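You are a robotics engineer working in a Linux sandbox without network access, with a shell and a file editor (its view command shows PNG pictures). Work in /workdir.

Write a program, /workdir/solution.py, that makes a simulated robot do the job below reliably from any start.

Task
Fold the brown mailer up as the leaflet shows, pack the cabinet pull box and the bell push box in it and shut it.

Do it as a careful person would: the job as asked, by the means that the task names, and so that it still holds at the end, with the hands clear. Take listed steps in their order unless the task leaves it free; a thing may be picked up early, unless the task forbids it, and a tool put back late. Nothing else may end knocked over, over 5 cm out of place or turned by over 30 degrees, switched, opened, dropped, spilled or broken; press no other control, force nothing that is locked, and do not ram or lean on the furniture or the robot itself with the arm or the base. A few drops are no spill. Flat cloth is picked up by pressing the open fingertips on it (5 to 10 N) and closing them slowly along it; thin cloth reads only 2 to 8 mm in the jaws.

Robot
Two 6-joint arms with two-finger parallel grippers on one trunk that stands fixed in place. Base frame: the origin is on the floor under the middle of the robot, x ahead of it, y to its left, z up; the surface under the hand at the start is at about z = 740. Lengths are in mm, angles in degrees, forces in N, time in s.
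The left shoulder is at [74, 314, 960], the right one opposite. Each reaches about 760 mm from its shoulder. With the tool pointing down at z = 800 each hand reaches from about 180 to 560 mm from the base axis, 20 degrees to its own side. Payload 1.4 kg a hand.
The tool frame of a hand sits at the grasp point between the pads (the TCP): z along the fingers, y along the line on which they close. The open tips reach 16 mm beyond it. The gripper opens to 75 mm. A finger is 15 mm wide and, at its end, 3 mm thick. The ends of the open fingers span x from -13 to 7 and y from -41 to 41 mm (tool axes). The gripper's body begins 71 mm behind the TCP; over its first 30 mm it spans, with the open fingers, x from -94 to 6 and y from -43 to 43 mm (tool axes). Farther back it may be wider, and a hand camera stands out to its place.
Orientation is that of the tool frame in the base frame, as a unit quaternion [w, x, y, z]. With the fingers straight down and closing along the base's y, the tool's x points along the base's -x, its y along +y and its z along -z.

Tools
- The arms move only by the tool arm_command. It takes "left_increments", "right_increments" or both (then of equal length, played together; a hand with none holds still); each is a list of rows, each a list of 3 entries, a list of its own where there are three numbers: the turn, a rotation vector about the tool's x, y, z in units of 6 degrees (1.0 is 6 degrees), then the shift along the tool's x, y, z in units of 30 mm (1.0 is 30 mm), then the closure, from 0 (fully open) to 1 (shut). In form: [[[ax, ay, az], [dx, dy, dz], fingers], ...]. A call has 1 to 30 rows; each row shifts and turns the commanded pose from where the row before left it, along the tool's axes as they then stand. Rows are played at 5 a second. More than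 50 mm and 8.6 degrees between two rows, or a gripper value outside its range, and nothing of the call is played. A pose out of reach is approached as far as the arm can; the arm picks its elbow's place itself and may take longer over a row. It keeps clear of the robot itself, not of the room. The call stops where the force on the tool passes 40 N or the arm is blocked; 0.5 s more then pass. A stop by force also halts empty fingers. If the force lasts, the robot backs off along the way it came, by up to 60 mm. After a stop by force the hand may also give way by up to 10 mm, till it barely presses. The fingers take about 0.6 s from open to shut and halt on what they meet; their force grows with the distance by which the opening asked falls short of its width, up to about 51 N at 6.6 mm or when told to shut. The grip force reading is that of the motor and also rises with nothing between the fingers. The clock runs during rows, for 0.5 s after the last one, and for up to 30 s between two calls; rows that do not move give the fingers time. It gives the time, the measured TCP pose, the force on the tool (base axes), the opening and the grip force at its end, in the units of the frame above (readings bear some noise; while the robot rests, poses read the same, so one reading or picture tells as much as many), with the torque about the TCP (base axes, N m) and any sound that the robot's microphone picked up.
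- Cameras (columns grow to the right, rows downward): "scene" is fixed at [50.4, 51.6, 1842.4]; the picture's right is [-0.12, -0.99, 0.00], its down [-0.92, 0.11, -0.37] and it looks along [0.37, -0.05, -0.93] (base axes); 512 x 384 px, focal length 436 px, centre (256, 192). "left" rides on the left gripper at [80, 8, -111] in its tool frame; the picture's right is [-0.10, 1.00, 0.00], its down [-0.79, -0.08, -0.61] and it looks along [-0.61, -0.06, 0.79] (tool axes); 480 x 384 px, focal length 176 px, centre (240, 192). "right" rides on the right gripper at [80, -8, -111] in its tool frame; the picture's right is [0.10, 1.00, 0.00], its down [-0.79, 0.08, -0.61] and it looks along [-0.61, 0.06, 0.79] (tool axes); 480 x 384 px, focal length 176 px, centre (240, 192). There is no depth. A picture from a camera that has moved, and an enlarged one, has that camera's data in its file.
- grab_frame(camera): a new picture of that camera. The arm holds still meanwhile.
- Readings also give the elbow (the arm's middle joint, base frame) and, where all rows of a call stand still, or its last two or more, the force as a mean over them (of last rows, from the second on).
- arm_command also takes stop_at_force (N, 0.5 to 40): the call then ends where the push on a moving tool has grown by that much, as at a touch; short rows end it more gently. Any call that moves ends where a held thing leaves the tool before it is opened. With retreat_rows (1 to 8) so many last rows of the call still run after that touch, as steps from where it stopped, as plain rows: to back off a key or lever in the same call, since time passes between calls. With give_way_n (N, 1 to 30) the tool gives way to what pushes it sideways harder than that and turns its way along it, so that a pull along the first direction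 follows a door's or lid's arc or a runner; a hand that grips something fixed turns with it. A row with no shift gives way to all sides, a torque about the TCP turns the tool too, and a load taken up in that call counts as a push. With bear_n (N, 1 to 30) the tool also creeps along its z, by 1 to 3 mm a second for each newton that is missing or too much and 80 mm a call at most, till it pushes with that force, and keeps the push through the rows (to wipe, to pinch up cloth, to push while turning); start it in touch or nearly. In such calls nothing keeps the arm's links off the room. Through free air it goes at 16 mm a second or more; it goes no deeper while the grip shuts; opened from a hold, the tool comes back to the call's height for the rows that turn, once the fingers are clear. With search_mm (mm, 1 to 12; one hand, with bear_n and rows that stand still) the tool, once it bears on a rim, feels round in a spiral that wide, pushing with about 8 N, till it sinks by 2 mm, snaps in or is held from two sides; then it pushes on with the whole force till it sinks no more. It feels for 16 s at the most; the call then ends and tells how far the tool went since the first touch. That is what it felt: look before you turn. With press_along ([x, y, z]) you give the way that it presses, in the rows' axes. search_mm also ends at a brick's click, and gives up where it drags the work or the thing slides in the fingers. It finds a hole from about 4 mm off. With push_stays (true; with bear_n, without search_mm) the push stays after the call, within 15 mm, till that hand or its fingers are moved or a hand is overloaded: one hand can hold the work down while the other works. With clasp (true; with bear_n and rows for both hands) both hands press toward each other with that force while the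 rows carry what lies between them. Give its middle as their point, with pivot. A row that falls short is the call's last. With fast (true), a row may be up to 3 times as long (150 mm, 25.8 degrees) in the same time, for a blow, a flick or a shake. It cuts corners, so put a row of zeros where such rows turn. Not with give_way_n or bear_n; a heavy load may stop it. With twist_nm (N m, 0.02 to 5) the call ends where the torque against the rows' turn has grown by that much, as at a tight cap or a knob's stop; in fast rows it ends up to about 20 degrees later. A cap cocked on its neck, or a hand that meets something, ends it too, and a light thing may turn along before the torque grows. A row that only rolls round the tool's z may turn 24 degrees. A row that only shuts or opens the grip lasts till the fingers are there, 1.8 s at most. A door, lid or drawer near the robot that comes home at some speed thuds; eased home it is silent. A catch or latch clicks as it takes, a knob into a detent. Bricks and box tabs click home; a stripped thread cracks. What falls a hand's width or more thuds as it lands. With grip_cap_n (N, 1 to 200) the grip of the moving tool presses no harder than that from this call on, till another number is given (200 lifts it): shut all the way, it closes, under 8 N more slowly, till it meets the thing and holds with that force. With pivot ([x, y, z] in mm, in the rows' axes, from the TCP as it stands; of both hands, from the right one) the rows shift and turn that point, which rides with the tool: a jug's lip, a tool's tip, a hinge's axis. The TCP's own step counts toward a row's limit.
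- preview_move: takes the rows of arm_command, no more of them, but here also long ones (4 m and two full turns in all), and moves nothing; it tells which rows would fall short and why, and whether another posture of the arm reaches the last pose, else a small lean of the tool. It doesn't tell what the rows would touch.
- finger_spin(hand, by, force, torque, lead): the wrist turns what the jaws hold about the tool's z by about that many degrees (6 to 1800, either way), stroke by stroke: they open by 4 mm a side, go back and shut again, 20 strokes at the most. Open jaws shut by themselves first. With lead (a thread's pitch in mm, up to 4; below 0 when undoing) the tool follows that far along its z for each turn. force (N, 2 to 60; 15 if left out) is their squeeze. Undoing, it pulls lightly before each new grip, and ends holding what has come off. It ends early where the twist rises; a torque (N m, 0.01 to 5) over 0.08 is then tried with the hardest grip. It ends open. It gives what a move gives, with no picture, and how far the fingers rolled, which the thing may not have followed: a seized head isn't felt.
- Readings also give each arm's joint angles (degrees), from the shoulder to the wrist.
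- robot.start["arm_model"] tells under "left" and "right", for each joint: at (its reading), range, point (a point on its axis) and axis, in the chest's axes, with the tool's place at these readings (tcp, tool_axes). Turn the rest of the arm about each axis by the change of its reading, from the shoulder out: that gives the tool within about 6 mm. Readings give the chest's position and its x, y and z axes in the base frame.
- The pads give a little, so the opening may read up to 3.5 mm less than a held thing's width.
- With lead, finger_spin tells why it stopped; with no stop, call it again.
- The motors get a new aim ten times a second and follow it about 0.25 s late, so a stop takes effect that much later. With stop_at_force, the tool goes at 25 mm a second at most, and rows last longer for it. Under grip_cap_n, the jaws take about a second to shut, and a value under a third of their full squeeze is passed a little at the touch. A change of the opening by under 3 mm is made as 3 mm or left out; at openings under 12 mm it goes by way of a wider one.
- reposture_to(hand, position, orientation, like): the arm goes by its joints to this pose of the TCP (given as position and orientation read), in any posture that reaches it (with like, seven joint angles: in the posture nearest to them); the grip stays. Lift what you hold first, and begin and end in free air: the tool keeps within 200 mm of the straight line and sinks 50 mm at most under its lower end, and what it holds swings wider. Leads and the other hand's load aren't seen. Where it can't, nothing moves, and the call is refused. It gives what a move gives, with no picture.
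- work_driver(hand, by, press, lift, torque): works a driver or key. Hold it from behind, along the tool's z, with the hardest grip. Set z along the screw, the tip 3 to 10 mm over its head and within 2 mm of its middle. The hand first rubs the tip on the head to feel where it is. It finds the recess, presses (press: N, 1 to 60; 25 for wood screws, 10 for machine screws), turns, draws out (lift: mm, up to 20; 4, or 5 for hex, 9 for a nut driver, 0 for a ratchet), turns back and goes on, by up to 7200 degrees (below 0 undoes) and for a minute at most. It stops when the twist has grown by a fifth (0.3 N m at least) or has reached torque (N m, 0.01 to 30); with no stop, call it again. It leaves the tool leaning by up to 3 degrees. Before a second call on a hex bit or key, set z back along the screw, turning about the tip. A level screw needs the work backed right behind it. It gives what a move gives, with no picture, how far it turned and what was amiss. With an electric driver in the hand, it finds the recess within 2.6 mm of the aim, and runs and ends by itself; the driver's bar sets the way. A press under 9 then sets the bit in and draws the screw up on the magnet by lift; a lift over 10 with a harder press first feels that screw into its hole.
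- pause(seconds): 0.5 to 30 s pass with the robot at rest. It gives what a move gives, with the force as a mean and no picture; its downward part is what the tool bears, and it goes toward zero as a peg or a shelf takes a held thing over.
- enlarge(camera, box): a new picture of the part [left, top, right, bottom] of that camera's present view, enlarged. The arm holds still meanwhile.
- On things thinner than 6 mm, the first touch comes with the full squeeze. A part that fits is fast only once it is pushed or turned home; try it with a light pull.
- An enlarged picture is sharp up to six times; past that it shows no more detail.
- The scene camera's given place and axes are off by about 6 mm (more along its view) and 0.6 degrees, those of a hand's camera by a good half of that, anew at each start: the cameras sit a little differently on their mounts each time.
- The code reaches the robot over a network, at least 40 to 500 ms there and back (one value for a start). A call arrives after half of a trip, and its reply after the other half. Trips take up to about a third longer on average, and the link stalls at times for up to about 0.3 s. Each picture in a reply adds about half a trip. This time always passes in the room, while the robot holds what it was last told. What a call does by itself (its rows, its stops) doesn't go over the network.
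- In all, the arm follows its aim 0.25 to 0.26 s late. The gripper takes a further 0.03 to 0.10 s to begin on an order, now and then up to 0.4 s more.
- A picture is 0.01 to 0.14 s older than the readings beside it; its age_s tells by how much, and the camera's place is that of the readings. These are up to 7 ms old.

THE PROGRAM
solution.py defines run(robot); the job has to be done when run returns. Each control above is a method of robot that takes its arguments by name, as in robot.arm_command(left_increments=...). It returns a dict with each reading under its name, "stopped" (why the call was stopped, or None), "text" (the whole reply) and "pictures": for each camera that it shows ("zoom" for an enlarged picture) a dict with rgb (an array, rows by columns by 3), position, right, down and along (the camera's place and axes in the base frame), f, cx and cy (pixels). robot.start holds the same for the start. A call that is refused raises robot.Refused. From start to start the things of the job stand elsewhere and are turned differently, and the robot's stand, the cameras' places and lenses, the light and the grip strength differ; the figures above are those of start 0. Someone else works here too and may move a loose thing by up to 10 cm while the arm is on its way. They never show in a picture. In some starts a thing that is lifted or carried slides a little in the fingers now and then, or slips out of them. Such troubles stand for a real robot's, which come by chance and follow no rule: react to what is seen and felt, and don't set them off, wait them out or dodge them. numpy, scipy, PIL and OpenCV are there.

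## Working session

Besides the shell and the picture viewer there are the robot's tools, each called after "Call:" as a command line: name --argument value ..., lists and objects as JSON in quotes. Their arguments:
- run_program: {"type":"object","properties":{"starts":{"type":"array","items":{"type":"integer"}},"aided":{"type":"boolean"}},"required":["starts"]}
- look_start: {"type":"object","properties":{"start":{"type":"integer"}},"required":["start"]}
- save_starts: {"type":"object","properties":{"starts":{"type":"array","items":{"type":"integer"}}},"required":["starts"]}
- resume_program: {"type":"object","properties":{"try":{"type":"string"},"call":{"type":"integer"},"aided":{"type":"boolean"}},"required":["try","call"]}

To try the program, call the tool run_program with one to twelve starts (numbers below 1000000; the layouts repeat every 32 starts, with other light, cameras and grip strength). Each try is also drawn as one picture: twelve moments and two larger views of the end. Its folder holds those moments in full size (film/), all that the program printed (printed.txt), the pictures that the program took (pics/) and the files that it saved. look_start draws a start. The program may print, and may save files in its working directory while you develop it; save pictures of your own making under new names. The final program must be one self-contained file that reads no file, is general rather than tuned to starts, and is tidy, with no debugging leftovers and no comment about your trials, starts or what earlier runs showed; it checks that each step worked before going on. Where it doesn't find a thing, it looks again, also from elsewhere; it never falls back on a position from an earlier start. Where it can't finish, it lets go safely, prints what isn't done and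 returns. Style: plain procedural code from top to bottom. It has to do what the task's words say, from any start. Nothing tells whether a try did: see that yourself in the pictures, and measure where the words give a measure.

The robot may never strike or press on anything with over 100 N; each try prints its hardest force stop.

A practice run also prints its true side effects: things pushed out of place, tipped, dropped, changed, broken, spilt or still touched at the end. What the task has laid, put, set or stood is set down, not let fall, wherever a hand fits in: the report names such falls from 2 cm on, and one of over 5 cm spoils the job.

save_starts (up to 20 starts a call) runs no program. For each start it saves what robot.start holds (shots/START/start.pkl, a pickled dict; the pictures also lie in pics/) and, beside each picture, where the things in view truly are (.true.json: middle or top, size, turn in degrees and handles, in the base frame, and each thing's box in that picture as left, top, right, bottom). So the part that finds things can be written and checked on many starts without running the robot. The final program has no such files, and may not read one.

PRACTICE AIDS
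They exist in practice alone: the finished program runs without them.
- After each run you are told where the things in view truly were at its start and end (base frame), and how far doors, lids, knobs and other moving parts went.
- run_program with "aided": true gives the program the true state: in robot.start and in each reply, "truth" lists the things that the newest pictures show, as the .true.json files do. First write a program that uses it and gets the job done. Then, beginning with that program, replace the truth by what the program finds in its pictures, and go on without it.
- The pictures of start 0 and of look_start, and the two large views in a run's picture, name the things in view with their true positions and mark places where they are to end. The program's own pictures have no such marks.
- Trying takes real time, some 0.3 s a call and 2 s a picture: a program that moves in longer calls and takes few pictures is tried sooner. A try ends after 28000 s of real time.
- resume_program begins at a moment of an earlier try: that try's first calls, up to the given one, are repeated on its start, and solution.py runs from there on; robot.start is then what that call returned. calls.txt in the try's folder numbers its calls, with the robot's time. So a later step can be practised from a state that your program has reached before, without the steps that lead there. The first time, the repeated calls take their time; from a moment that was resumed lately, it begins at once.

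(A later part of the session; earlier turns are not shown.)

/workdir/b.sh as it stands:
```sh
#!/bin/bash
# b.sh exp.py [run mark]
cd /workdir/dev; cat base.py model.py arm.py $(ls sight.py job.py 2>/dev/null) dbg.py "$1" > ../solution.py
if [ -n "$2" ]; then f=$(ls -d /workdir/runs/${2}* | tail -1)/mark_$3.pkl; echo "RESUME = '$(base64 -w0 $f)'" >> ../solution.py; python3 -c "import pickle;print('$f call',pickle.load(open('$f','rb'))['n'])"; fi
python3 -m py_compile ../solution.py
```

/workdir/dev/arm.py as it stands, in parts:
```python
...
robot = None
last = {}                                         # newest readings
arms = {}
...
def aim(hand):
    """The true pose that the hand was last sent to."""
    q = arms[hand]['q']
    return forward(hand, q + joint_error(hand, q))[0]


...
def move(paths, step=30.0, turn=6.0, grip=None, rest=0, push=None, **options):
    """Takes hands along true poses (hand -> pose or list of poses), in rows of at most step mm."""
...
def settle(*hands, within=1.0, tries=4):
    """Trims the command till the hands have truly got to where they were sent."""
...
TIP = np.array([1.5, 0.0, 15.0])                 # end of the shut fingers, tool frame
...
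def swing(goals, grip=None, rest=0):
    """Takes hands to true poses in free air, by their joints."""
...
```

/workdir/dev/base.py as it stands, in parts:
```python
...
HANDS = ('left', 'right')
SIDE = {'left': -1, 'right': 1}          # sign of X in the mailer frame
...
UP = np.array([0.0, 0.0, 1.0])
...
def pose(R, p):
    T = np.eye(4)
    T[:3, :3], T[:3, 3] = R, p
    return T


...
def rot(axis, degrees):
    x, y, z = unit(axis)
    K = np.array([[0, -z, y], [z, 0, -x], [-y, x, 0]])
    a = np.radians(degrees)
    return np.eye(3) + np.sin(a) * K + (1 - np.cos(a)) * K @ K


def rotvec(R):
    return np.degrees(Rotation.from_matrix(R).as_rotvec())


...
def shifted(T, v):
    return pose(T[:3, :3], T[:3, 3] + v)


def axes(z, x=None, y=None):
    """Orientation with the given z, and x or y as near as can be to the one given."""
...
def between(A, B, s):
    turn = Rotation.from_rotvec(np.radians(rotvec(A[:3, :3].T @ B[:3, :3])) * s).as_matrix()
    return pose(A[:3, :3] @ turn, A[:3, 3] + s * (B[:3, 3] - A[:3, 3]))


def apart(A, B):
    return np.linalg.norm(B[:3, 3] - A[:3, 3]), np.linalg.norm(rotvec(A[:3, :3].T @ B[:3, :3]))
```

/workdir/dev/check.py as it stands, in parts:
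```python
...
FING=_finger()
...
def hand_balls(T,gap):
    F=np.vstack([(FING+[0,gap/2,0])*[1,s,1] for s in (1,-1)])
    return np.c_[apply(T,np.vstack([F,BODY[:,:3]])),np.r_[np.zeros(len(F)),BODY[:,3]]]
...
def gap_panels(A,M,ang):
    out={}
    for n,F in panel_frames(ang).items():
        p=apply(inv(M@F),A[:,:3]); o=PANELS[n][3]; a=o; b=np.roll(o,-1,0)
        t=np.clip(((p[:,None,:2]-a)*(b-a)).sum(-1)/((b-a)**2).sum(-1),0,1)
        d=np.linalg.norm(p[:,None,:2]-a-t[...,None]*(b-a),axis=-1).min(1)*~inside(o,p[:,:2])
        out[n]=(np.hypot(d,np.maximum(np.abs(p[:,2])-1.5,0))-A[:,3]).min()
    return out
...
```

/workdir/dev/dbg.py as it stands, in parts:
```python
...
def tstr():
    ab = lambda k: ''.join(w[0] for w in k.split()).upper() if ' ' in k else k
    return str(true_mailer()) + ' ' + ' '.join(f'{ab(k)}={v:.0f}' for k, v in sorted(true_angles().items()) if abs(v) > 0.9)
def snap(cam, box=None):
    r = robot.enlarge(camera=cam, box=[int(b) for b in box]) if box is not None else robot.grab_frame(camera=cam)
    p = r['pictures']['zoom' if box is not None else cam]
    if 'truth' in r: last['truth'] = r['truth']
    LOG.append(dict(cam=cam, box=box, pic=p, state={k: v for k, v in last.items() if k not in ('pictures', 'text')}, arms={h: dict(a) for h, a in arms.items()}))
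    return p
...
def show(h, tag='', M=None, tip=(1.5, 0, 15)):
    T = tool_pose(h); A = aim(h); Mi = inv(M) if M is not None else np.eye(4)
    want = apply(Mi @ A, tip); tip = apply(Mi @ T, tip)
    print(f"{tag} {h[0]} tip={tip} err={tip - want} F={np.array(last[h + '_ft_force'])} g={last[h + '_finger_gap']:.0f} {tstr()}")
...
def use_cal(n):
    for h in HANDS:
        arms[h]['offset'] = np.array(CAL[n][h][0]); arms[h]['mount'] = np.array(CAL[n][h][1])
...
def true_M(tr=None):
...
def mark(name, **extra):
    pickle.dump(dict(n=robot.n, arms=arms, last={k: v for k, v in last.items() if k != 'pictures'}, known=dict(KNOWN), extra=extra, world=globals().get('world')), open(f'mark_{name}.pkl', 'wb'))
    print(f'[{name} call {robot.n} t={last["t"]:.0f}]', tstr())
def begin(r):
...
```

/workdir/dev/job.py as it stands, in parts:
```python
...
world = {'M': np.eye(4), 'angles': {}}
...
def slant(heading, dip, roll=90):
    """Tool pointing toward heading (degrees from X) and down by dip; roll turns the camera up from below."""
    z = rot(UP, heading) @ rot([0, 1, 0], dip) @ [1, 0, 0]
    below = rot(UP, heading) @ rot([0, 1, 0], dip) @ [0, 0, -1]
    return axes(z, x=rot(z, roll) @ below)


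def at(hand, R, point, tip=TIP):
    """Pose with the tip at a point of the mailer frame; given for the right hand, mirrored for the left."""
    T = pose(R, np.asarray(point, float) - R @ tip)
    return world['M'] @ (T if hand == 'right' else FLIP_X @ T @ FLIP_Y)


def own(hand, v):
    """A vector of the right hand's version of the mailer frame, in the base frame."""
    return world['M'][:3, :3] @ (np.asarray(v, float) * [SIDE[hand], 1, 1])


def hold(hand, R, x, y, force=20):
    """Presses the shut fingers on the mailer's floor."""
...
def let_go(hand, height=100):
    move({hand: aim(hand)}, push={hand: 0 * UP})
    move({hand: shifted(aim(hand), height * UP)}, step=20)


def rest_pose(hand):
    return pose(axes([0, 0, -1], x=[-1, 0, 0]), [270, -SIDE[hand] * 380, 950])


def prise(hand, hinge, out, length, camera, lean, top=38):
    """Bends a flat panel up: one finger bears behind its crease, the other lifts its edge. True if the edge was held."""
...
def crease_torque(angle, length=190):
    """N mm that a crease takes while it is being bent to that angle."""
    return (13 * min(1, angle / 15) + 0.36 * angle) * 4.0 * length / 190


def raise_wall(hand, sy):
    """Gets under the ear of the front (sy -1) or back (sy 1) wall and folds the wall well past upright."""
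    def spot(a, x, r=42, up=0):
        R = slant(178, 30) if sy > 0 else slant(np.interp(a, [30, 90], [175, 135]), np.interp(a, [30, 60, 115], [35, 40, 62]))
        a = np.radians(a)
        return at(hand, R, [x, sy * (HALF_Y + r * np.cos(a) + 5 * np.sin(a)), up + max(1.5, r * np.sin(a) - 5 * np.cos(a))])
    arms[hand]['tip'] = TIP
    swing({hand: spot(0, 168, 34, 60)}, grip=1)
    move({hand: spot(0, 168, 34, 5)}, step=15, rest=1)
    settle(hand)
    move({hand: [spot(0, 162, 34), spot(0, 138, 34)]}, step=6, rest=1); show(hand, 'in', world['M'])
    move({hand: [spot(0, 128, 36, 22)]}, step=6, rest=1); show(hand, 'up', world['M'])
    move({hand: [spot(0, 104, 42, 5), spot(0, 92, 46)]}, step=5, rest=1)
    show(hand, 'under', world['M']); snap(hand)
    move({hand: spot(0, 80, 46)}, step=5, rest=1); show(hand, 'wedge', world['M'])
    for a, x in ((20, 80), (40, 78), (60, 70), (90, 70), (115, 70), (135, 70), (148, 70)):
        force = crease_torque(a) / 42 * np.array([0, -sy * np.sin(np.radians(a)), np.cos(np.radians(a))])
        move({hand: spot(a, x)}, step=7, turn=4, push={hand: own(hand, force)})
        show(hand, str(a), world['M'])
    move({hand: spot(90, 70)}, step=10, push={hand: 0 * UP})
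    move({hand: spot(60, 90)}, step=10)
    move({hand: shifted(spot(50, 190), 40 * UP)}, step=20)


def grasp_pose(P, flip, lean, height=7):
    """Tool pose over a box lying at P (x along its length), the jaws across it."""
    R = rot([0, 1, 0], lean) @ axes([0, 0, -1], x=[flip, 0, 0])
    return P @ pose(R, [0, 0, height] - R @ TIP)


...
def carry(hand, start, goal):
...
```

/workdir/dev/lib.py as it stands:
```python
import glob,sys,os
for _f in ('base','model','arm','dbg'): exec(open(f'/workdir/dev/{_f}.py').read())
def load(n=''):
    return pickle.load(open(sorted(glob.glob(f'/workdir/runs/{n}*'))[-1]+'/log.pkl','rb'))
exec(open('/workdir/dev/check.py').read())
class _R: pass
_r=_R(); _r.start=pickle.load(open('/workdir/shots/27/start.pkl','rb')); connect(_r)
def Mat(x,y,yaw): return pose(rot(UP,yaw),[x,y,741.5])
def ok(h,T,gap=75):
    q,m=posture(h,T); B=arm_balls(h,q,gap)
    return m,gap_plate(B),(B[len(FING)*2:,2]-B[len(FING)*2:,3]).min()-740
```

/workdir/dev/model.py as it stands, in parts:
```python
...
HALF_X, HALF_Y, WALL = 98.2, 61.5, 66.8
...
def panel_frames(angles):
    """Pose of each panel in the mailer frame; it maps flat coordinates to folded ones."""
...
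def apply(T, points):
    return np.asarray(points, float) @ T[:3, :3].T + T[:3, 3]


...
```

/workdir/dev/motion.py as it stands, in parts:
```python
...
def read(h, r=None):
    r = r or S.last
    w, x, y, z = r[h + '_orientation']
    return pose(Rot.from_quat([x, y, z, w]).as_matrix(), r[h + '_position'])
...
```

Call:
run_program --starts '[27]' --aided true

```text
start 27: the program ran to its end; ended at 175 s after 98 calls; force stops 0; side effects: none; picture: runs/028_start27/film.png
truly, at the start (base frame, mm): brown mailer middle [400.0, 18.0, 741.0], turned -85.0 degrees; cabinet pull box middle [483.0, 303.0, 750.0], turned 154.0 degrees; brown mailer inside top [404.0, 18.0, 743.0], turned -85.0 degrees; bell push box middle [556.0, -218.0, 750.0], turned -144.0 degrees; brown mailer left inner wall middle [384.0, 223.0, 741.0], turned to 0.0 degrees (shut 90.0, open 0.0); brown mailer right inner wall middle [417.0, -186.0, 741.0], turned to 0.0 degrees (shut 90.0, open 0.0); brown mailer left wall top middle [387.0, 186.0, 741.0], turned to 0.0 degrees (shut 90.0, open 0.0); brown mailer right wall top middle [414.0, -150.0, 741.0], turned to 0.0 degrees (shut 90.0, open 0.0); leaflet middle [755.0, -404.0, 873.0], turned -91.0 degrees; brown mailer left outer wall middle [390.0, 150.0, 741.0], turned to 0.0 degrees (shut 90.0, open 0.0); brown mailer right front ear middle [317.0, -112.0, 741.0], turned to -0.0 degrees (shut 90.0, open 0.0)
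truly, at the end (base frame, mm): brown mailer middle [413.0, 18.0, 748.0], turned -97.0 degrees; cabinet pull box middle [452.0, 421.0, 750.0], turned -179.0 degrees; brown mailer inside top [417.0, 17.0, 749.0], turned -97.0 degrees; bell push box middle [556.0, -218.0, 750.0], turned -144.0 degrees; brown mailer left front ear middle [335.0, 151.0, 758.0], turned to 0.0 degrees (shut 90.0, open 0.0); brown mailer left inner wall middle [438.0, 222.0, 748.0], turned to 0.0 degrees (shut 90.0, open 0.0); brown mailer right inner wall middle [387.0, -186.0, 748.0], turned to -0.0 degrees (shut 90.0, open 0.0); brown mailer left wall top middle [433.0, 186.0, 748.0], turned to -0.0 degrees (shut 90.0, open 0.0); brown mailer right wall top middle [392.0, -150.0, 748.0], turned to -0.0 degrees (shut 90.0, open 0.0); brown mailer left outer wall middle [429.0, 149.0, 748.0], turned to 0.0 degrees (shut 90.0, open 0.0); brown mailer right front ear middle [308.0, -84.0, 777.0], turned to 44.7 degrees (shut 90.0, open 0.0); brown mailer right outer wall middle [396.0, -113.0, 748.0], turned to 0.1 degrees (shut 90.0, open 0.0); brown mailer front wall middle [319.0, 30.0, 758.0], turned to 0.7 degrees (shut 90.0, open 0.0); brown mailer left back ear middle [519.0, 118.0, 763.0], turned to 50.9 degrees (shut 90.0, open 0.0); brown mailer right back ear middle [490.0, -115.0, 742.0], turned to 0.1 degrees (shut 90.0, open 0.0)
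truly, parts that move: brown mailer left inner wall turns from 90 (shut) to 0 (open) degrees: 0 at the start, 0 to 0 on the way, 0 at the end; brown mailer right inner wall turns from 90 (shut) to 0 (open) degrees: 0 at the start, 0 to 0 on the way, -0 at the end; brown mailer left wall top turns from 90 (shut) to 0 (open) degrees: 0 at the start, 0 to 0 on the way, -0 at the end; brown mailer right wall top turns from 90 (shut) to 0 (open) degrees: 0 at the start, 0 to 0 on the way, -0 at the end; brown mailer left outer wall turns from 90 (shut) to 0 (open) degrees: 0 at the start, 0 to 0.1 on the way, 0 at the end; brown mailer right front ear turns from 90 (shut) to 0 (open) degrees: -0 at the start, -0 to 109.4 on the way, 44.7 at the end; brown mailer left front ear turns from 90 (shut) to 0 (open) degrees: -0 at the start, -0 to -0 on the way, 0 at the end; brown mailer right outer wall turns from 90 (shut) to 0 (open) degrees: 0 at the start, 0 to 0.1 on the way, 0.1 at the end
7 -4.1] g=0 395,18,741,-86,0 LBE=22 RFE=42
under r tip=[  97.6 -112.     0.2] err=[ 5.6 -4.5 -1.3] F=[ 1.2 -6.3  4.2] g=0 395,18,741,-86,0 LBE=22 RFE=50
wedge r tip=[  94.8 -111.7    0.3] err=[14.8 -4.2 -1.2] F=[ -0.4 -16.7   8.2] g=0 395,18,741,-86,0 front=2 LBE=22 RFE=51
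20 r tip=[  88.9 -112.1    2.2] err=[ 8.9 -9.4 -7.5] F=[-3.6 -5.7 -5.8] g=0 395,21,741,-87,0 front=5 LBE=22 RFE=52
40 r tip=[  89.6 -111.     6.3] err=[ 11.6 -14.1 -16.9] F=[ 2.  -6.6 -8.6] g=0 395,21,742,-87,0 front=10 LBE=22 RFE=55
60 r tip=[  90.6 -110.6    7. ] err=[ 20.6 -23.8 -26.9] F=[-0.8 -9.2 -6.3] g=0 395,21,741,-87,0 front=10 LBE=22 RFE=62
90 r tip=[ 83.5 -67.9  31.6] err=[ 13.5  -1.4 -10.4] F=[-0.7 -2.8 -4.1] g=0 396,21,741,-87,0 front=2 LBE=22 RFE=109
115 r tip=[ 68.4 -13.   54.7] err=[-1.6 35.3 14.5] F=[-3.7 -2.5  1.3] g=0 396,21,741,-87,0 LBE=22 RFE=52
135 r tip=[ 74.7 -17.7  33.4] err=[ 4.7 17.6  0.2] F=[-4.1 -1.   1.1] g=0 396,21,741,-87,0 LBE=22 RFE=52
148 r tip=[ 80.1 -23.7  17.7] err=[10.1  4.8 -8.8] F=[-5.1 -1.4  0.8] g=0 396,21,741,-87,0 LBE=22 RFE=52
see 396,21,742,-87,0 LBE=22 RFE=45
[front call 69 t=129] 396,21,742,-87,0 LBE=22 RFE=45
in l tip=[-137.4   93.7    2.5] err=[ 0.6 -1.8  1. ] F=[ 6.4  2.3 -3.7] g=0 396,21,741,-87,0 LBE=22 RFE=45
up l tip=[-128.6   94.4   22.3] err=[-0.6 -3.1 -1.2] F=[ 6.   2.8 -3.8] g=0 396,21,741,-87,0 LBE=40 RFE=45
under l tip=[-103.1  108.9    5.1] err=[-11.1   1.4   3.6] F=[-7.3  4.5  2.9] g=0 397,21,741,-87,0 LBE=52 RFE=45
wedge l tip=[-96.2 113.7   0.5] err=[-16.2   6.2  -1. ] F=[ 1.9  6.9 -0.4] g=0 398,21,741,-88,0 LBE=48 RFE=45
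20 l tip=[-95.  112.5   5.2] err=[-15.    9.8  -4.5] F=[ 8.7  5.1 -6.4] g=0 398,21,741,-88,0 back=5 LBE=48 RFE=45
40 l tip=[-95.2 108.8  13.1] err=[-17.2  12.  -10. ] F=[10.5  5.6 -8.7] g=0 398,21,742,-88,0 back=14 LBE=47 RFE=45
60 l tip=[-94.3 105.2  19.9] err=[-24.3  18.4 -14. ] F=[10.9  8.7 -7.6] g=0 397,21,741,-88,0 back=22 LBE=48 RFE=45
90 l tip=[-94.7  92.   33. ] err=[-24.7  25.5  -9. ] F=[11.2  9.2 -3.6] g=0 397,21,741,-87,0 back=44 LBE=49 LW=-4 lid=-1 RFE=45
115 l tip=[-95.6  79.6  33.4] err=[-25.6  31.3  -6.8] F=[ 9.5  8.8 -1.6] g=0 396,21,741,-87,0 back=50 LBE=72 LW=-4 lid=-2 RFE=45
135 l tip=[-72.5   8.8  23.2] err=[ -2.5 -26.6 -10.1] F=[ 1.7  1.  -0.3] g=0 396,21,741,-87,0 back=12 LBE=87 RFE=45
148 l tip=[-73.6   2.8  11.2] err=[ -3.6 -25.8 -15.3] F=[0.3 1.4 2.2] g=0 396,21,741,-87,0 back=12 LBE=79 RFE=45
see 413,18,748,-97,6 LBE=51 RFE=45
[back call 98 t=174] 413,18,748,-97,6 LBE=51 RFE=45
```

```bash
cd /workdir
cat > t.py <<'EOF'
exec(open('/workdir/dev/lib.py').read()); exec(open('/workdir/dev/job.py').read())
def ab(hand,hinge,out,length,camera,lean,top):
    out, hinge = np.array([*out, 0.0]), np.array([*hinge, 1.5]); gap=min(75,length+11); camera=np.array([*camera,0.])
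    flat = rot(np.cross(UP, camera), lean) @ axes([0, 0, -1], x=camera); s = np.sign(flat[:, 1] @ out)
    heel = np.array([7 if lean < 0 else -4, -s * gap / 2, 15])
    return [at(hand, rot(np.cross(out, UP), a) @ flat, hinge + (length + 4.5 - gap) * out, heel) for a in (-3,top/2,top)]
f=lambda h,Ts:tuple(int(v) for v in np.min([ok(h,T,0) for T in Ts],0)[:2])
for Mx in ((330,20,-90),(350,20,-90),(350,60,-90),(350,20,-82),(350,60,-82),(370,60,-82)):
  world['M']=Mat(*Mx); print(Mx,'wing',[f('left',ab('left',(87.1,188),(1,0),57.1,(0,-1),l,42)) for l in (28,36)],'front',[f(h,ab(h,(x,-61.5),(0,-1),66.2,(1,0),l,40)) for h in HANDS for x,l in ((45,22),(0,28))],
   'push',[f('left',[at('left',slant(hd,30),p)]) for hd,p in ((160,(165,196,2)),(165,(100,165,80)),(175,(80,90,110)),(180,(70,40,100)),(175,(70,20,30)))])
for Mx in ((440,0,-90),(460,0,-90),(480,0,-90),(460,50,-90),(460,0,-82),(460,50,-82),(440,50,-75)):
  world['M']=Mat(*Mx); print(Mx,[(hd,x,f('right',[at('right',slant(hd,33),p) for p in ((x,-140,2),(x,-140,40),(x,-105,35))])) for hd in (110,125,140) for x in (0,50)])
EOF
python3 t.py
```

```text
(330, 20, -90) wing [(16, 73), (34, 88)] front [(32, 27), (35, 25), (33, 27), (41, 25)] push [(30, 84), (32, 126), (29, 140), (29, 99), (30, 76)]
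(350, 20, -90) wing [(9, 64), (27, 82)] front [(28, 45), (35, 43), (28, 45), (36, 43)] push [(30, 79), (32, 121), (29, 157), (28, 119), (30, 95)]
(350, 60, -90) wing [(22, 79), (37, 92)] front [(27, 45), (31, 43), (28, 45), (36, 43)] push [(29, 75), (30, 119), (28, 155), (28, 119), (28, 95)]
(350, 20, -82) wing [(9, 65), (27, 82)] front [(36, 43), (39, 45), (19, 47), (25, 41)] push [(32, 91), (34, 151), (32, 134), (31, 94), (34, 73)]
(350, 60, -82) wing [(22, 80), (35, 92)] front [(29, 43), (32, 45), (17, 47), (24, 41)] push [(30, 88), (32, 130), (29, 134), (29, 94), (30, 73)]
(370, 60, -82) wing [(14, 72), (33, 87)] front [(31, 62), (35, 64), (12, 66), (18, 60)] push [(30, 83), (32, 125), (29, 153), (29, 113), (30, 92)]
(440, 0, -90) [(110, 0, (2, -38)), (110, 50, (0, -38)), (125, 0, (4, -38)), (125, 50, (-8, -38)), (140, 0, (6, -12)), (140, 50, (0, -18))]
(460, 0, -90) [(110, 0, (5, -38)), (110, 50, (2, -38)), (125, 0, (7, -22)), (125, 50, (-3, -30)), (140, 0, (10, 5)), (140, 50, (5, 0))]
(480, 0, -90) [(110, 0, (8, -25)), (110, 50, (5, -32)), (125, 0, (11, -5)), (125, 50, (1, -12)), (140, 0, (15, 24)), (140, 50, (11, 20))]
(460, 50, -90) [(110, 0, (1, -35)), (110, 50, (5, -38)), (125, 0, (17, -16)), (125, 50, (7, -22)), (140, 0, (18, 7)), (140, 50, (10, 5))]
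(460, 0, -82) [(110, 0, (5, -34)), (110, 50, (-5, -36)), (125, 0, (5, -10)), (125, 50, (0, -9)), (140, 0, (15, 12)), (140, 50, (17, 18))]
(460, 50, -82) [(110, 0, (11, -27)), (110, 50, (6, -28)), (125, 0, (13, -3)), (125, 50, (6, -3)), (140, 0, (19, 12)), (140, 50, (17, 18))]
(440, 50, -75) [(110, 0, (8, -33)), (110, 50, (0, -29)), (125, 0, (9, -6)), (125, 50, (6, 0)), (140, 0, (20, 4)), (140, 50, (22, 15))]
```

```bash
cd /workdir; cat > t.py <<'EOF'
exec(open('/workdir/dev/lib.py').read()); exec(open('/workdir/dev/job.py').read())
def ab(hand,hinge,out,length,camera,lean,top):
    out, hinge = np.array([*out, 0.0]), np.array([*hinge, 1.5]); gap=min(75,length+11); camera=np.array([*camera,0.])
    flat = rot(np.cross(UP, camera), lean) @ axes([0, 0, -1], x=camera); s = np.sign(flat[:, 1] @ out)
    heel = np.array([7 if lean < 0 else -4, -s * gap / 2, 15])
    return [at(hand, rot(np.cross(out, UP), a) @ flat, hinge + (length + 4.5 - gap) * out, heel) for a in (-3,top/2,top)]
f=lambda h,Ts:tuple(int(v) for v in np.min([ok(h,T,0) for T in Ts],0)[:2])
for yaw in (-45,-55,-65,-75):
 for x,y in ((410,60),(410,110),(440,60),(440,110),(440,160),(470,110)):
  world['M']=Mat(x,y,yaw); print(x,y,yaw,'ab',f('left',ab('left',(30,-61.5),(0,-1),66.2,(1,0),18,42)),[(hd,X,f('right',[at('right',slant(hd,33),p) for p in ((X,-140,2),(X,-140,40),(X,-105,35))])) for hd in (120,140) for X in (40,70)],'hold',f('left',[at('left',slant(180,58),(30,20,0))]))
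EOF
python3 t.py
```

```text
410 60 -45 ab (43, 49) [(120, 40, (34, 46)), (120, 70, (38, 67)), (140, 40, (32, 80)), (140, 70, (31, 101))] hold (43, 106)
410 110 -45 ab (42, 49) [(120, 40, (36, 46)), (120, 70, (40, 67)), (140, 40, (34, 80)), (140, 70, (33, 101))] hold (41, 106)
440 60 -45 ab (43, 75) [(120, 40, (40, 75)), (120, 70, (37, 96)), (140, 40, (31, 109)), (140, 70, (31, 114))] hold (51, 135)
440 110 -45 ab (42, 75) [(120, 40, (44, 75)), (120, 70, (42, 96)), (140, 40, (33, 109)), (140, 70, (32, 113))] hold (49, 135)
440 160 -45 ab (43, 75) [(120, 40, (46, 75)), (120, 70, (47, 96)), (140, 40, (36, 109)), (140, 70, (35, 110))] hold (48, 135)
470 110 -45 ab (42, 103) [(120, 40, (44, 105)), (120, 70, (41, 119)), (140, 40, (33, 110)), (140, 70, (32, 90))] hold (57, 157)
410 60 -55 ab (43, 56) [(120, 40, (21, 15)), (120, 70, (24, 31)), (140, 40, (37, 41)), (140, 70, (34, 58))] hold (50, 113)
410 110 -55 ab (43, 56) [(120, 40, (23, 15)), (120, 70, (27, 31)), (140, 40, (41, 41)), (140, 70, (38, 58))] hold (48, 113)
440 60 -55 ab (43, 83) [(120, 40, (28, 43)), (120, 70, (31, 60)), (140, 40, (36, 70)), (140, 70, (34, 87))] hold (58, 142)
440 110 -55 ab (39, 83) [(120, 40, (30, 43)), (120, 70, (34, 60)), (140, 40, (40, 70)), (140, 70, (38, 87))] hold (56, 142)
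440 160 -55 ab (34, 83) [(120, 40, (32, 43)), (120, 70, (34, 60)), (140, 40, (45, 70)), (140, 70, (42, 87))] hold (56, 142)
470 110 -55 ab (32, 112) [(120, 40, (36, 72)), (120, 70, (41, 88)), (140, 40, (39, 100)), (140, 70, (37, 117))] hold (64, 152)
410 60 -65 ab (36, 69) [(120, 40, (5, -4)), (120, 70, (8, 4)), (140, 40, (26, 10)), (140, 70, (27, 21))] hold (58, 123)
410 110 -65 ab (32, 69) [(120, 40, (11, -2)), (120, 70, (11, 4)), (140, 40, (30, 10)), (140, 70, (30, 21))] hold (56, 123)
440 60 -65 ab (29, 97) [(120, 40, (14, 18)), (120, 70, (17, 29)), (140, 40, (33, 37)), (140, 70, (35, 50))] hold (63, 150)
440 110 -65 ab (26, 97) [(120, 40, (17, 18)), (120, 70, (18, 29)), (140, 40, (37, 37)), (140, 70, (37, 50))] hold (61, 152)
440 160 -65 ab (22, 97) [(120, 40, (23, 18)), (120, 70, (22, 29)), (140, 40, (39, 37)), (140, 70, (40, 50))] hold (59, 152)
470 110 -65 ab (19, 88) [(120, 40, (24, 46)), (120, 70, (25, 58)), (140, 40, (44, 66)), (140, 70, (45, 79))] hold (61, 126)
410 60 -75 ab (24, 86) [(120, 40, (-1, -37)), (120, 70, (-5, -34)), (140, 40, (13, -2)), (140, 70, (15, -1))] hold (60, 136)
410 110 -75 ab (22, 86) [(120, 40, (9, -30)), (120, 70, (4, -27)), (140, 40, (18, -2)), (140, 70, (17, -1))] hold (58, 136)
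440 60 -75 ab (16, 86) [(120, 40, (5, -11)), (120, 70, (3, -7)), (140, 40, (21, 12)), (140, 70, (23, 19))] hold (60, 124)
440 110 -75 ab (15, 91) [(120, 40, (13, -4)), (120, 70, (10, -1)), (140, 40, (24, 12)), (140, 70, (24, 19))] hold (58, 126)
440 160 -75 ab (13, 93) [(120, 40, (22, 0)), (120, 70, (18, 4)), (140, 40, (29, 12)), (140, 70, (27, 19))] hold (57, 126)
470 110 -75 ab (7, 79) [(120, 40, (18, 21)), (120, 70, (16, 25)), (140, 40, (30, 40)), (140, 70, (31, 47))] hold (52, 117)
```

```bash
cd /workdir; cat > t.py <<'EOF'
exec(open('/workdir/dev/lib.py').read()); exec(open('/workdir/dev/job.py').read())
def ab(hand,hinge,out,length,camera,lean,top):
    out, hinge = np.array([*out, 0.0]), np.array([*hinge, 1.5]); gap=min(75,length+11); camera=np.array([*camera,0.])
    flat = rot(np.cross(UP, camera), lean) @ axes([0, 0, -1], x=camera); s = np.sign(flat[:, 1] @ out)
    heel = np.array([7 if lean < 0 else -4, -s * gap / 2, 15])
    return [at(hand, rot(np.cross(out, UP), a) @ flat, hinge + (length + 4.5 - gap) * out, heel) for a in (-3,top/2,top)]
f=lambda h,Ts:tuple(int(v) for v in np.min([ok(h,T,0) for T in Ts],0)[:2])
for yaw in (-50,-58,-66):
 for x,y in ((410,20),(410,70),(410,120),(440,20),(440,70),(440,120)):
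  world['M']=Mat(x,y,yaw); print(x,y,yaw,'abF',f('left',ab('left',(30,-61.5),(0,-1),66.2,(1,0),20,42)),'pushF',f('right',[at('right',slant(138,33),p) for p in ((65,-140,2),(65,-140,40),(65,-105,35))]),
   'abW',[f('left',ab('left',(87.1,190),(1,0),57.1,(0,-1),l,42))[0] for l in (28,36)],'pushB',[f('left',[at('left',slant(hd,30),p)]) for hd,p in ((180,(165,196,2)),(185,(80,90,110)),(190,(70,20,30)))],'holdB',[f('right',[at('right',slant(hd,55),(35,-15,0))]) for hd in (150,170)])
EOF
python3 t.py
```

```text
410 20 -50 abF (43, 53) pushF (31, 72) abW [-14, 3] pushB [(33, 121), (37, 105), (30, 72)] holdB [(39, 91), (13, 68)]
410 70 -50 abF (42, 53) pushF (34, 72) abW [6, 19] pushB [(30, 117), (37, 105), (30, 72)] holdB [(30, 84), (3, 53)]
410 120 -50 abF (42, 53) pushF (37, 72) abW [17, 31] pushB [(28, 95), (32, 105), (33, 72)] holdB [(19, 74), (-7, 28)]
440 20 -50 abF (42, 79) pushF (31, 101) abW [-17, -9] pushB [(34, 117), (43, 135), (38, 100)] holdB [(25, 81), (-1, 41)]
440 70 -50 abF (42, 79) pushF (33, 101) abW [-9, 6] pushB [(30, 112), (37, 135), (38, 100)] holdB [(17, 72), (-10, 30)]
440 120 -50 abF (42, 79) pushF (36, 101) abW [3, 17] pushB [(29, 90), (33, 135), (34, 100)] holdB [(6, 57), (-21, 28)]
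410 20 -58 abF (42, 61) pushF (34, 40) abW [-8, 4] pushB [(31, 112), (37, 129), (39, 89)] holdB [(53, 115), (26, 81)]
410 70 -58 abF (42, 61) pushF (35, 40) abW [4, 18] pushB [(28, 91), (33, 129), (34, 89)] holdB [(44, 94), (16, 72)]
410 120 -58 abF (40, 61) pushF (38, 40) abW [15, 31] pushB [(28, 81), (30, 129), (30, 89)] holdB [(32, 85), (5, 56)]
440 20 -58 abF (42, 87) pushF (34, 70) abW [-21, -8] pushB [(31, 90), (37, 159), (39, 118)] holdB [(39, 91), (11, 67)]
440 70 -58 abF (41, 87) pushF (38, 70) abW [-9, 5] pushB [(29, 84), (33, 159), (34, 118)] holdB [(30, 84), (3, 52)]
440 120 -58 abF (37, 87) pushF (43, 70) abW [1, 17] pushB [(28, 74), (30, 159), (30, 118)] holdB [(19, 74), (-7, 28)]
410 20 -66 abF (40, 71) pushF (23, 14) abW [-11, 3] pushB [(29, 83), (33, 156), (34, 109)] holdB [(58, 123), (39, 91)]
410 70 -66 abF (37, 71) pushF (25, 14) abW [2, 18] pushB [(28, 75), (30, 156), (30, 109)] holdB [(57, 116), (30, 84)]
410 120 -66 abF (33, 71) pushF (29, 14) abW [13, 31] pushB [(18, 61), (28, 156), (28, 109)] holdB [(45, 93), (19, 73)]
440 20 -66 abF (33, 92) pushF (30, 42) abW [-24, -8] pushB [(29, 75), (33, 157), (33, 127)] holdB [(52, 114), (25, 81)]
440 70 -66 abF (30, 99) pushF (32, 42) abW [-11, 5] pushB [(21, 65), (30, 155), (30, 127)] holdB [(43, 93), (16, 72)]
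440 120 -66 abF (27, 99) pushF (36, 42) abW [0, 17] pushB [(6, 47), (28, 130), (28, 124)] holdB [(32, 84), (5, 56)]
```

```bash
cd /workdir
python3 - <<'EOF'
s=open('dev/job.py').read()
i=s.index('def raise_wall'); j=s.index('def grasp_pose')
s=s[:i]+'''def sweep_wall(hand, sy, path):
    """Pushes the front (sy -1) or back (sy 1) wall along (angle, radius, x, heading, dip), leaning into its crease."""
    for a, r, x, heading, dip in path:
        c, s = np.cos(np.radians(a)), np.sin(np.radians(a))
        goal = at(hand, slant(heading, dip), [x, sy * (HALF_Y + r * c + 5 * s), max(1.5, r * s - 5 * c)])
        move({hand: goal}, step=8, turn=4, push={hand: own(hand, [0, -sy * s, c]) * crease_torque(a) / r})
        show(hand, str(a), world['M'])


def slide_under(hand, R, start, end):
    """Sets the shut fingers down beside a bent panel and slides them under its edge."""
    arms[hand]['tip'] = TIP
    swing({hand: at(hand, R, [*start, 60])}, grip=1)
    move({hand: at(hand, R, [*start, 6])}, step=15, rest=1)
    settle(hand)
    move({hand: [at(hand, R, [*start, 1]), at(hand, R, [*end, 1])]}, step=6, rest=1)
    show(hand, 'under', world['M'])


def raise_front():
    hold('left', slant(180, 58), 10, 20)
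    slide_under('right', slant(138, 33), (65, -146), (65, -114))
    sweep_wall('right', -1, [(25, 52, 60, 138, 33), (50, 50, 55, 138, 35), (75, 46, 50, 138, 45), (100, 44, 50, 138, 55),
                             (125, 44, 50, 138, 60), (150, 44, 50, 138, 60)])
    move({'right': at('right', slant(138, 50), [50, -75, 46])}, step=10, push={'right': 0 * UP})
    move({'right': at('right', slant(138, 50), [60, -125, 70])}, step=20)
    let_go('left')


def raise_back():
    hold('right', slant(150, 55), 35, -15)
    slide_under('left', slant(180, 30), (165, 198), (128, 198))
    sweep_wall('left', 1, [(15, 135, 122, 180, 30), (35, 130, 100, 180, 30), (60, 120, 78, 183, 30), (85, 105, 68, 188, 30),
                           (105, 90, 66, 190, 33), (120, 62, 66, 190, 36), (135, 54, 66, 190, 38), (150, 50, 66, 190, 38)])
    snap('scene')
    R = slant(188, 33)
    move({'left': at('left', R, [70, 75, 55])}, step=10, push={'left': 0 * UP})
    move({'left': [at('left', R, [80, 115, 55]), at('left', R, [180, 125, 75])]}, step=20)
    let_go('right')


def flat_pose(x, y, yaw):
    return pose(rot(UP, yaw), [x, y, 741.5])


def presser(hand, point):
    """Pose of shut fingers standing on a point, leaning back toward their shoulder the farther off it is."""
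    away = point[:2] - [60, -300 * SIDE[hand]]
    R = slant(np.degrees(np.arctan2(away[1], away[0])), np.interp(np.linalg.norm(away), [330, 560], [80, 55]), -60 * SIDE[hand])
    return pose(R, point - R @ TIP)


def drag_flat(goal):
    """Slides the flat blank toward a pose with a finger of each hand on it."""
    M = world['M']
    turn = rotvec(goal[:3, :3] @ M[:3, :3].T)[2]
    share = min(1, 55 / (abs(turn) + 1e-6))
    way = [between(M, goal, s) for s in np.linspace(0, share, 6)]
    spots = np.array([(x, y, 0.5) for x, y in [(0, 0), (0, 95), (0, 185), (0, -95), (60, 190), (-60, 190)]
                      + [(s * x, y) for s in (1, -1) for x, y in ((135, 0), (203, 0), (120, 92), (120, -92), (60, 95), (60, -95))]])
    tracks = np.array([apply(T, spots) for T in way])
    reach = {h: np.linalg.norm(tracks[..., :2] - [60, -300 * SIDE[h]], axis=-1) for h in HANDS}
    cost = {h: (np.maximum(np.abs(reach[h] - 400) - 70, 0).max(0) + np.maximum(270 - tracks[..., 0], 0).max(0)) for h in HANDS}
    across = (tracks[:, :, None, 1] - tracks[:, None, :, 1]).min(0)
    total = cost['left'][:, None] + cost['right'][None] + 3 * np.maximum(190 - across, 0) - 0.1 * np.minimum(across, 320)
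    picks = dict(zip(HANDS, np.unravel_index(total.argmin(), total.shape)))
    track = {h: tracks[:, picks[h]] for h in HANDS}
    print('  drag', round(turn), {h: spots[picks[h]][:2] for h in HANDS}, round(total.min()))
    place = lambda k, up=0: {h: presser(h, track[h][k] + up * UP) for h in HANDS}
    for h in HANDS:
        arms[h]['tip'] = TIP
    swing(place(0, 70), grip=1)
    move(place(0, 6), step=15, rest=1)
    move(place(0), step=4, push={h: -7 * UP for h in HANDS}, rest=1)
    for k in range(1, len(way)):
        pull = {h: track[h][k] - track[h][k - 1] for h in HANDS}
        move(place(k), step=10, push={h: 4 * pull[h] / max(np.linalg.norm(pull[h]), 5) - 7 * UP for h in HANDS})
    for h in HANDS: show(h, '   end')
    move({h: aim(h) for h in HANDS}, push={h: 0 * UP for h in HANDS})
    move({h: shifted(aim(h), 70 * UP) for h in HANDS}, step=15)


'''+s[j:]
open('dev/job.py','w').write(s)
EOF
cat > dev/e15.py <<'EOF'
def see(dry=None):
    swing({h:rest_pose(h) for h in HANDS}); snap('scene'); print('see',tstr())
    if not robot.dry: world['M']=true_M()
    elif dry is not None: world['M']=dry
def item(n):
    t=[t for t in last['truth'] if t['name'].startswith(n)][0]
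    return pose(rot(UP,t['yaw']),[*t['centre'][:2],740])
def run(r):
    S=begin(r); use_cal(27); F=flat_pose(410,110,-56)
    if S is None:
        see(true_M())
        carry('left',item('cabinet'),pose(rot(UP,180),[400,520,740]))
        for k in range(3):
            drag_flat(F); see(F)
            d=apart(world['M'],F)
            if d[0]<15 and d[1]<4: break
        mark('placed')
        for a in (('left',(87.1,190),(1,0),57.1,(0,-1),34,45),('left',(30,-61.5),(0,-1),66.2,(1,0),20,45)):
            for k in range(3):
                if prise(*a): break
        see(); mark('prised')
    raise_front(); see(); mark('front')
    raise_back(); see(); mark('back')
EOF
./b.sh e15.py; python3 dry.py 27 | grep '!!\|ok\|reach\|drag\|\[.*call'
```

```text
  drag 29 {'left': array([-120.,   92.]), 'right': array([ 60., -95.])} -19
[placed call 22 t=40] 400,18,741,-85,0 
[prised call 84 t=162] 400,18,741,-85,0 
[front call 103 t=197] 400,18,741,-85,0 
[back call 125 t=240] 400,18,741,-85,0 
dry ok, t= 240.1
```

Call:
run_program --starts '[27]' --aided true

```text
start 27: the program ran to its end; ended at 237 s after 130 calls; force stops 0; side effects: none; picture: runs/029_start27/film.png
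truly, at the start (base frame, mm): brown mailer middle [400.0, 18.0, 741.0], turned -85.0 degrees; cabinet pull box middle [483.0, 303.0, 750.0], turned 154.0 degrees; brown mailer inside top [404.0, 18.0, 743.0], turned -85.0 degrees; bell push box middle [556.0, -218.0, 750.0], turned -144.0 degrees; brown mailer left inner wall middle [384.0, 223.0, 741.0], turned to 0.0 degrees (shut 90.0, open 0.0); brown mailer right inner wall middle [417.0, -186.0, 741.0], turned to 0.0 degrees (shut 90.0, open 0.0); brown mailer left wall top middle [387.0, 186.0, 741.0], turned to 0.0 degrees (shut 90.0, open 0.0); brown mailer right wall top middle [414.0, -150.0, 741.0], turned to 0.0 degrees (shut 90.0, open 0.0); leaflet middle [755.0, -404.0, 873.0], turned -91.0 degrees; brown mailer left outer wall middle [390.0, 150.0, 741.0], turned to 0.0 degrees (shut 90.0, open 0.0); brown mailer right front ear middle [317.0, -112.0, 741.0], turned to -0.0 degrees (shut 90.0, open 0.0)
truly, at the end (base frame, mm): brown mailer middle [418.0, 107.0, 742.0], turned -59.0 degrees; cabinet pull box middle [403.0, 520.0, 750.0], turned -180.0 degrees; brown mailer inside top [422.0, 109.0, 743.0], turned -59.0 degrees; bell push box middle [556.0, -218.0, 750.0], turned -144.0 degrees; brown mailer left inner wall middle [311.0, 282.0, 742.0], turned to -0.0 degrees (shut 90.0, open 0.0); brown mailer left wall top middle [330.0, 251.0, 742.0], turned to -0.0 degrees (shut 90.0, open 0.0); brown mailer left front ear middle [293.0, 174.0, 772.0], turned to -1.4 degrees (shut 90.0, open 0.0); brown mailer left outer wall middle [349.0, 220.0, 742.0], turned to 0.0 degrees (shut 90.0, open 0.0); brown mailer left back ear middle [434.0, 260.0, 742.0], turned to 0.1 degrees (shut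 90.0, open 0.0); brown mailer left lid wing middle [524.0, 297.0, 757.0], turned to 37.0 degrees (shut 90.0, open 0.0); brown mailer front wall middle [357.0, 70.0, 773.0], turned to 73.2 degrees (shut 90.0, open 0.0); brown mailer back wall middle [499.0, 157.0, 742.0], turned to 0.0 degrees (shut 90.0, open 0.0); brown mailer lid middle [579.0, 205.0, 742.0], turned to -0.1 degrees (shut 90.0, open 0.0); brown mailer right front ear middle [421.0, -35.0, 772.0], turned to -1.4 degrees (shut 90.0, open 0.0)
truly, parts that move: brown mailer left inner wall turns from 90 (shut) to 0 (open) degrees: 0 at the start, 0 to 0 on the way, -0 at the end; brown mailer right inner wall turns from 90 (shut) to 0 (open) degrees: 0 at the start, 0 to 0 on the way, -0 at the end; brown mailer left wall top turns from 90 (shut) to 0 (open) degrees: 0 at the start, 0 to 0 on the way, -0 at the end; brown mailer right wall top turns from 90 (shut) to 0 (open) degrees: 0 at the start, 0 to 0 on the way, -0 at the end; brown mailer left outer wall turns from 90 (shut) to 0 (open) degrees: 0 at the start, 0 to 0.1 on the way, 0 at the end; brown mailer right front ear turns from 90 (shut) to 0 (open) degrees: -0 at the start, -10.3 to 5.2 on the way, -1.4 at the end; brown mailer left front ear turns from 90 (shut) to 0 (open) degrees: -0 at the start, -10.3 to -0 on the way, -1.4 at the end; brown mailer right outer wall turns from 90 (shut) to 0 (open) degrees: 0 at the start, 0 to 0.1 on the way, 0 at the end
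07,741,-59,0 
   end r tip=[395.5 -43.6 744.2] err=[-5.3 -2.6  2.2] F=[-5.4 -5.9 11.5] g=0 414,107,741,-59,0 
see 415,107,742,-58,0 
[placed call 38 t=65] 415,107,742,-58,0 
  prise 65.0 53.2 414,108,742,-58,0 LW=47
  prise 70.0 26.9 415,107,742,-59,0 front=11
  prise 66.1 61.3 416,107,741,-59,0 front=59
see 416,108,742,-59,0 front=25 LW=18
[prised call 82 t=154] 416,108,742,-59,0 front=25 LW=18
under r tip=[  63.9 -133.1    0.9] err=[ -1.1 -19.1  -0.1] F=[ -9.5 -12.   10.7] g=0 417,107,741,-59,0 front=20 RFE=-2
25 r tip=[  63.8 -122.4   19.4] err=[  3.8 -11.6   1.9] F=[ -5.8 -10.1   0.1] g=0 417,107,741,-59,0 front=38
50 r tip=[ 59.6 -94.   40.7] err=[4.6 3.4 5.6] F=[-2.8 -4.4 -2.6] g=0 417,107,741,-59,0 front=69 RFE=5
75 r tip=[ 57.4 -67.1  47.8] err=[ 7.4 11.1  4.7] F=[-1.6 -2.8 -4.6] g=0 417,107,741,-59,0 front=94 RFE=1
100 r tip=[ 47.1 -40.   59.4] err=[-2.9 18.7 15.2] F=[-7.2 -3.7  2.5] g=0 417,107,741,-59,0 front=115 RFE=1
125 r tip=[ 48.  -22.5  48.9] err=[-2.  17.9 10. ] F=[-8.7 -3.3  3.7] g=0 417,107,741,-59,0 front=133
150 r tip=[ 48.2 -15.8  41.6] err=[-1.8 10.1 15.3] F=[-8.1 -6.8  9.6] g=0 417,107,741,-59,0 front=141 LFE=-10 RFE=-10
see 418,107,742,-59,0 front=73 LFE=-2 LW=18 RFE=-2
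[front call 104 t=191] 418,107,742,-59,0 front=73 LFE=-2 LW=18 RFE=-2
under l tip=[-128.5  201.     4. ] err=[-0.5  3.   3. ] F=[ 1.6  3.6 -0.3] g=0 418,107,741,-59,0 front=73 LFE=-2 LW=24 RFE=-2
15 l tip=[-121.9  189.3   21.7] err=[ 0.1 -3.9 -8.4] F=[ 3.7  3.8 -4.2] g=0 418,107,741,-59,0 back=4 front=73 LFE=-2 LW=35 RFE=-2
35 l tip=[-104.7  175.    59.6] err=[ -4.7   4.1 -10.9] F=[ 4.9  4.7 -4.8] g=0 418,107,741,-59,0 back=12 front=73 LFE=-1 LW=67 lid=7 RFE=-1
60 l tip=[-76.1 123.6  94.7] err=[ 1.9 -2.2 -6.7] F=[ 5.1  3.3 -1.5] g=0 418,107,741,-59,0 front=73 LFE=-1 LW=37 RFE=-1
85 l tip=[-67.1  69.1  99.4] err=[ 0.9 -6.5 -4.8] F=[ 3.2  1.2 -2.3] g=0 418,107,741,-59,0 front=73 LW=37 RFE=-1
105 l tip=[-66.2  29.4  83.4] err=[ -0.2 -13.6  -4.8] F=[ 2.8  1.9 -2.3] g=0 418,107,741,-59,0 front=73 LFE=-1 RFE=-1
120 l tip=[-72.5  12.3  48.2] err=[ -6.5 -22.6  -8. ] F=[-0.1  2.1  2.1] g=0 418,107,741,-59,0 front=73 LFE=-1 RFE=-1
135 l tip=[-75.1   2.2  29. ] err=[ -9.1 -24.6 -12.7] F=[0.4 1.6 2.6] g=0 418,107,741,-59,0 front=73 LFE=-1 RFE=-1
150 l tip=[-79.1  -0.7  11.4] err=[-13.1 -21.4 -17.9] F=[0.7 1.5 2. ] g=0 418,107,741,-59,0 front=73 LFE=-1 RFE=-1
see 418,107,742,-59,0 front=73 LFE=-1 LW=37 RFE=-1
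[back call 130 t=237] 418,107,742,-59,0 front=73 LFE=-1 LW=37 RFE=-1
```

```bash
cd /workdir
cat > t.py <<'EOF'
exec(open('/workdir/dev/lib.py').read()); exec(open('/workdir/dev/job.py').read())
def wing(a,e,tilt,lid=0):
    F=panel_frames({'back':a,'lid':lid,'right wing':e})['right wing']
    R=slant(180+tilt,0); T=F@pose(R,np.array([114,192,0])-R@TIP)
    return at('left',T[:3,:3],apply(T,TIP))
S=((0,30),(30,25),(60,15),(90,0),(115,-15),(130,-25),(145,-30))
for Mx in ((418,107,-59),(410,110,-56),(410,70,-58),(430,110,-58),(410,110,-64)):
  world['M']=Mat(*Mx); print(Mx)
  for tilt in (5,15,25):
    o=[]
    for a,e in S:
        T=wing(a,e,tilt); m=ok('left',T,3); B=hand_balls(T,3)[2*len(FING):]; g=gap_panels(B,world['M'],{'back':a,'left wing':e,'front':73})
        o.append('%d:%d/%d/%d/%d'%(a,*m,min(g.values())))
    print('  ',tilt,*o)
EOF
python3 t.py
```

```text
(418, 107, -59)
   5 0:28/78/20/53 30:28/156/64/53 60:23/123/48/47 90:11/75/38/38 115:9/104/48/47 130:1/84/65/53 145:1/47/76/53
   15 0:7/50/11/49 30:28/128/80/49 60:25/153/71/49 90:19/129/64/49 115:21/108/72/49 130:19/82/87/49 145:7/41/95/49
   25 0:-18/18/5/47 30:30/114/94/47 60:30/156/95/47 90:28/140/90/47 115:22/117/97/47 130:15/81/110/47 145:3/38/112/47
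(410, 110, -56)
   5 0:28/86/20/53 30:29/158/64/53 60:24/101/48/47 90:13/55/38/38 115:10/84/48/47 130:10/70/65/53 145:8/33/76/53
   15 0:20/64/11/49 30:29/154/80/49 60:26/132/71/49 90:20/110/64/49 115:17/91/72/49 130:13/69/87/49 145:2/28/95/49
   25 0:-7/17/2/47 30:30/122/94/47 60:30/135/95/47 90:30/119/90/47 115:17/102/97/47 130:11/70/110/47 145:0/26/112/47
(410, 70, -58)
   5 0:29/88/20/53 30:32/161/64/53 60:29/103/48/47 90:9/55/38/38 115:14/71/48/47 130:15/74/65/53 145:7/37/76/53
   15 0:25/69/11/49 30:30/156/80/49 60:30/141/71/49 90:22/104/64/49 115:15/94/72/49 130:12/73/87/49 145:3/31/95/49
   25 0:-2/19/1/47 30:31/125/94/47 60:33/144/95/47 90:29/128/90/47 115:17/108/97/47 130:12/73/110/47 145:3/28/112/47
(430, 110, -58)
   5 0:28/76/20/53 30:29/154/64/53 60:24/127/48/47 90:12/79/38/38 115:10/111/48/47 130:4/93/65/53 145:4/57/76/53
   15 0:5/46/11/49 30:28/127/80/49 60:25/160/71/49 90:20/131/64/49 115:22/115/72/49 130:20/91/87/49 145:8/51/95/49
   25 0:-21/18/6/47 30:30/112/94/47 60:30/164/95/47 90:29/148/90/47 115:24/124/97/47 130:17/91/110/47 145:5/48/112/47
(410, 110, -64)
   5 0:22/68/20/53 30:26/150/64/53 60:18/145/48/47 90:6/107/38/38 115:-10/118/48/47 130:-21/88/65/53 145:-17/50/76/53
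   15 0:-5/21/12/49 30:27/121/80/49 60:22/166/71/49 90:15/157/64/49 115:17/120/72/49 130:3/85/87/49 145:2/42/95/49
   25 0:-30/19/8/47 30:23/88/94/47 60:28/171/95/47 90:25/155/90/47 115:28/126/97/47 130:18/82/110/47 145:5/37/112/47
```

```bash
cd /workdir; python3 - <<'EOF'
s=open('dev/job.py').read()
i=s.index('def raise_back'); j=s.index('def flat_pose')
s=s[:i]+'''def wing_grip(a, depth=114):
    """The left hand's hold on the lid's wing while the back wall stands at angle a."""
    bend = np.interp(a, [0, 30, 60, 90, 115, 145], [30, 25, 15, -5, -22, -36])
    F = panel_frames({'back': a, 'right wing': bend})['right wing']
    return at('left', F[:3, :3] @ slant(191, 0), apply(F, [depth, 192, 0]))


def raise_back():
    hold('right', slant(150, 55), 35, -15)
    arms['left']['tip'] = TIP
    grip = wing_grip(0)
    before = shifted(grip, own('left', [42, 0, 0]))
    swing({'left': shifted(before, 60 * UP)}, grip=0.62)
    move({'left': shifted(before, 6 * UP)}, step=15, rest=1)
    settle('left')
    move({'left': [before, grip]}, step=6, rest=1); show('left', 'in', world['M'])
    move({'left': grip}, grip=1, rest=4, grip_cap_n=200); show('left', 'pinch', world['M'])
    for a in range(15, 100, 16):
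        normal = [0, -np.sin(np.radians(a)), np.cos(np.radians(a))]
        move({'left': [wing_grip(a - 8), wing_grip(a)]}, step=14, turn=4, push={'left': own('left', normal) * crease_torque(a) / 80})
        show('left', str(a), world['M'])
    move({'left': aim('left')}, push={'left': -6 * UP})
    let_go('right', 30)
    move({'right': at('right', slant(150, 55), [210, -40, 110])}, step=20); show('left', 'alone', world['M'])
    for a in (110, 125, 137, 148):
        move({'left': [wing_grip(a - 6), wing_grip(a)]}, step=10, turn=4); show('left', str(a), world['M'])
    snap('scene')
    move({'left': [wing_grip(a) for a in (135, 120, 105, 90, 78)]}, step=14, turn=4, push={'left': -2 * UP})
    move({'left': aim('left')}, push={'left': 0 * UP}); show('left', 'back', world['M'])
    move({'left': aim('left')}, grip=0.3, rest=2)
    move({'left': wing_grip(78, 175)}, step=15)


'''+s[j:]
open('dev/job.py','w').write(s)
s=open('dev/e15.py').read()
s=s.replace("    raise_front(); see(); mark('front')\n","        raise_front(); see(); mark('front')\n")
open('dev/e15.py','w').write(s)
EOF
./b.sh e15.py 029 front; python3 dry.py 27 | grep '!!\|ok\|reach\|drag\|\[.*call'
```

```text
/workdir/runs/029_start27/mark_front.pkl call 104
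[back call 133 t=248] 418,107,742,-59,0 front=73 LFE=-2 LW=18 RFE=-2
dry ok, t= 247.9
```

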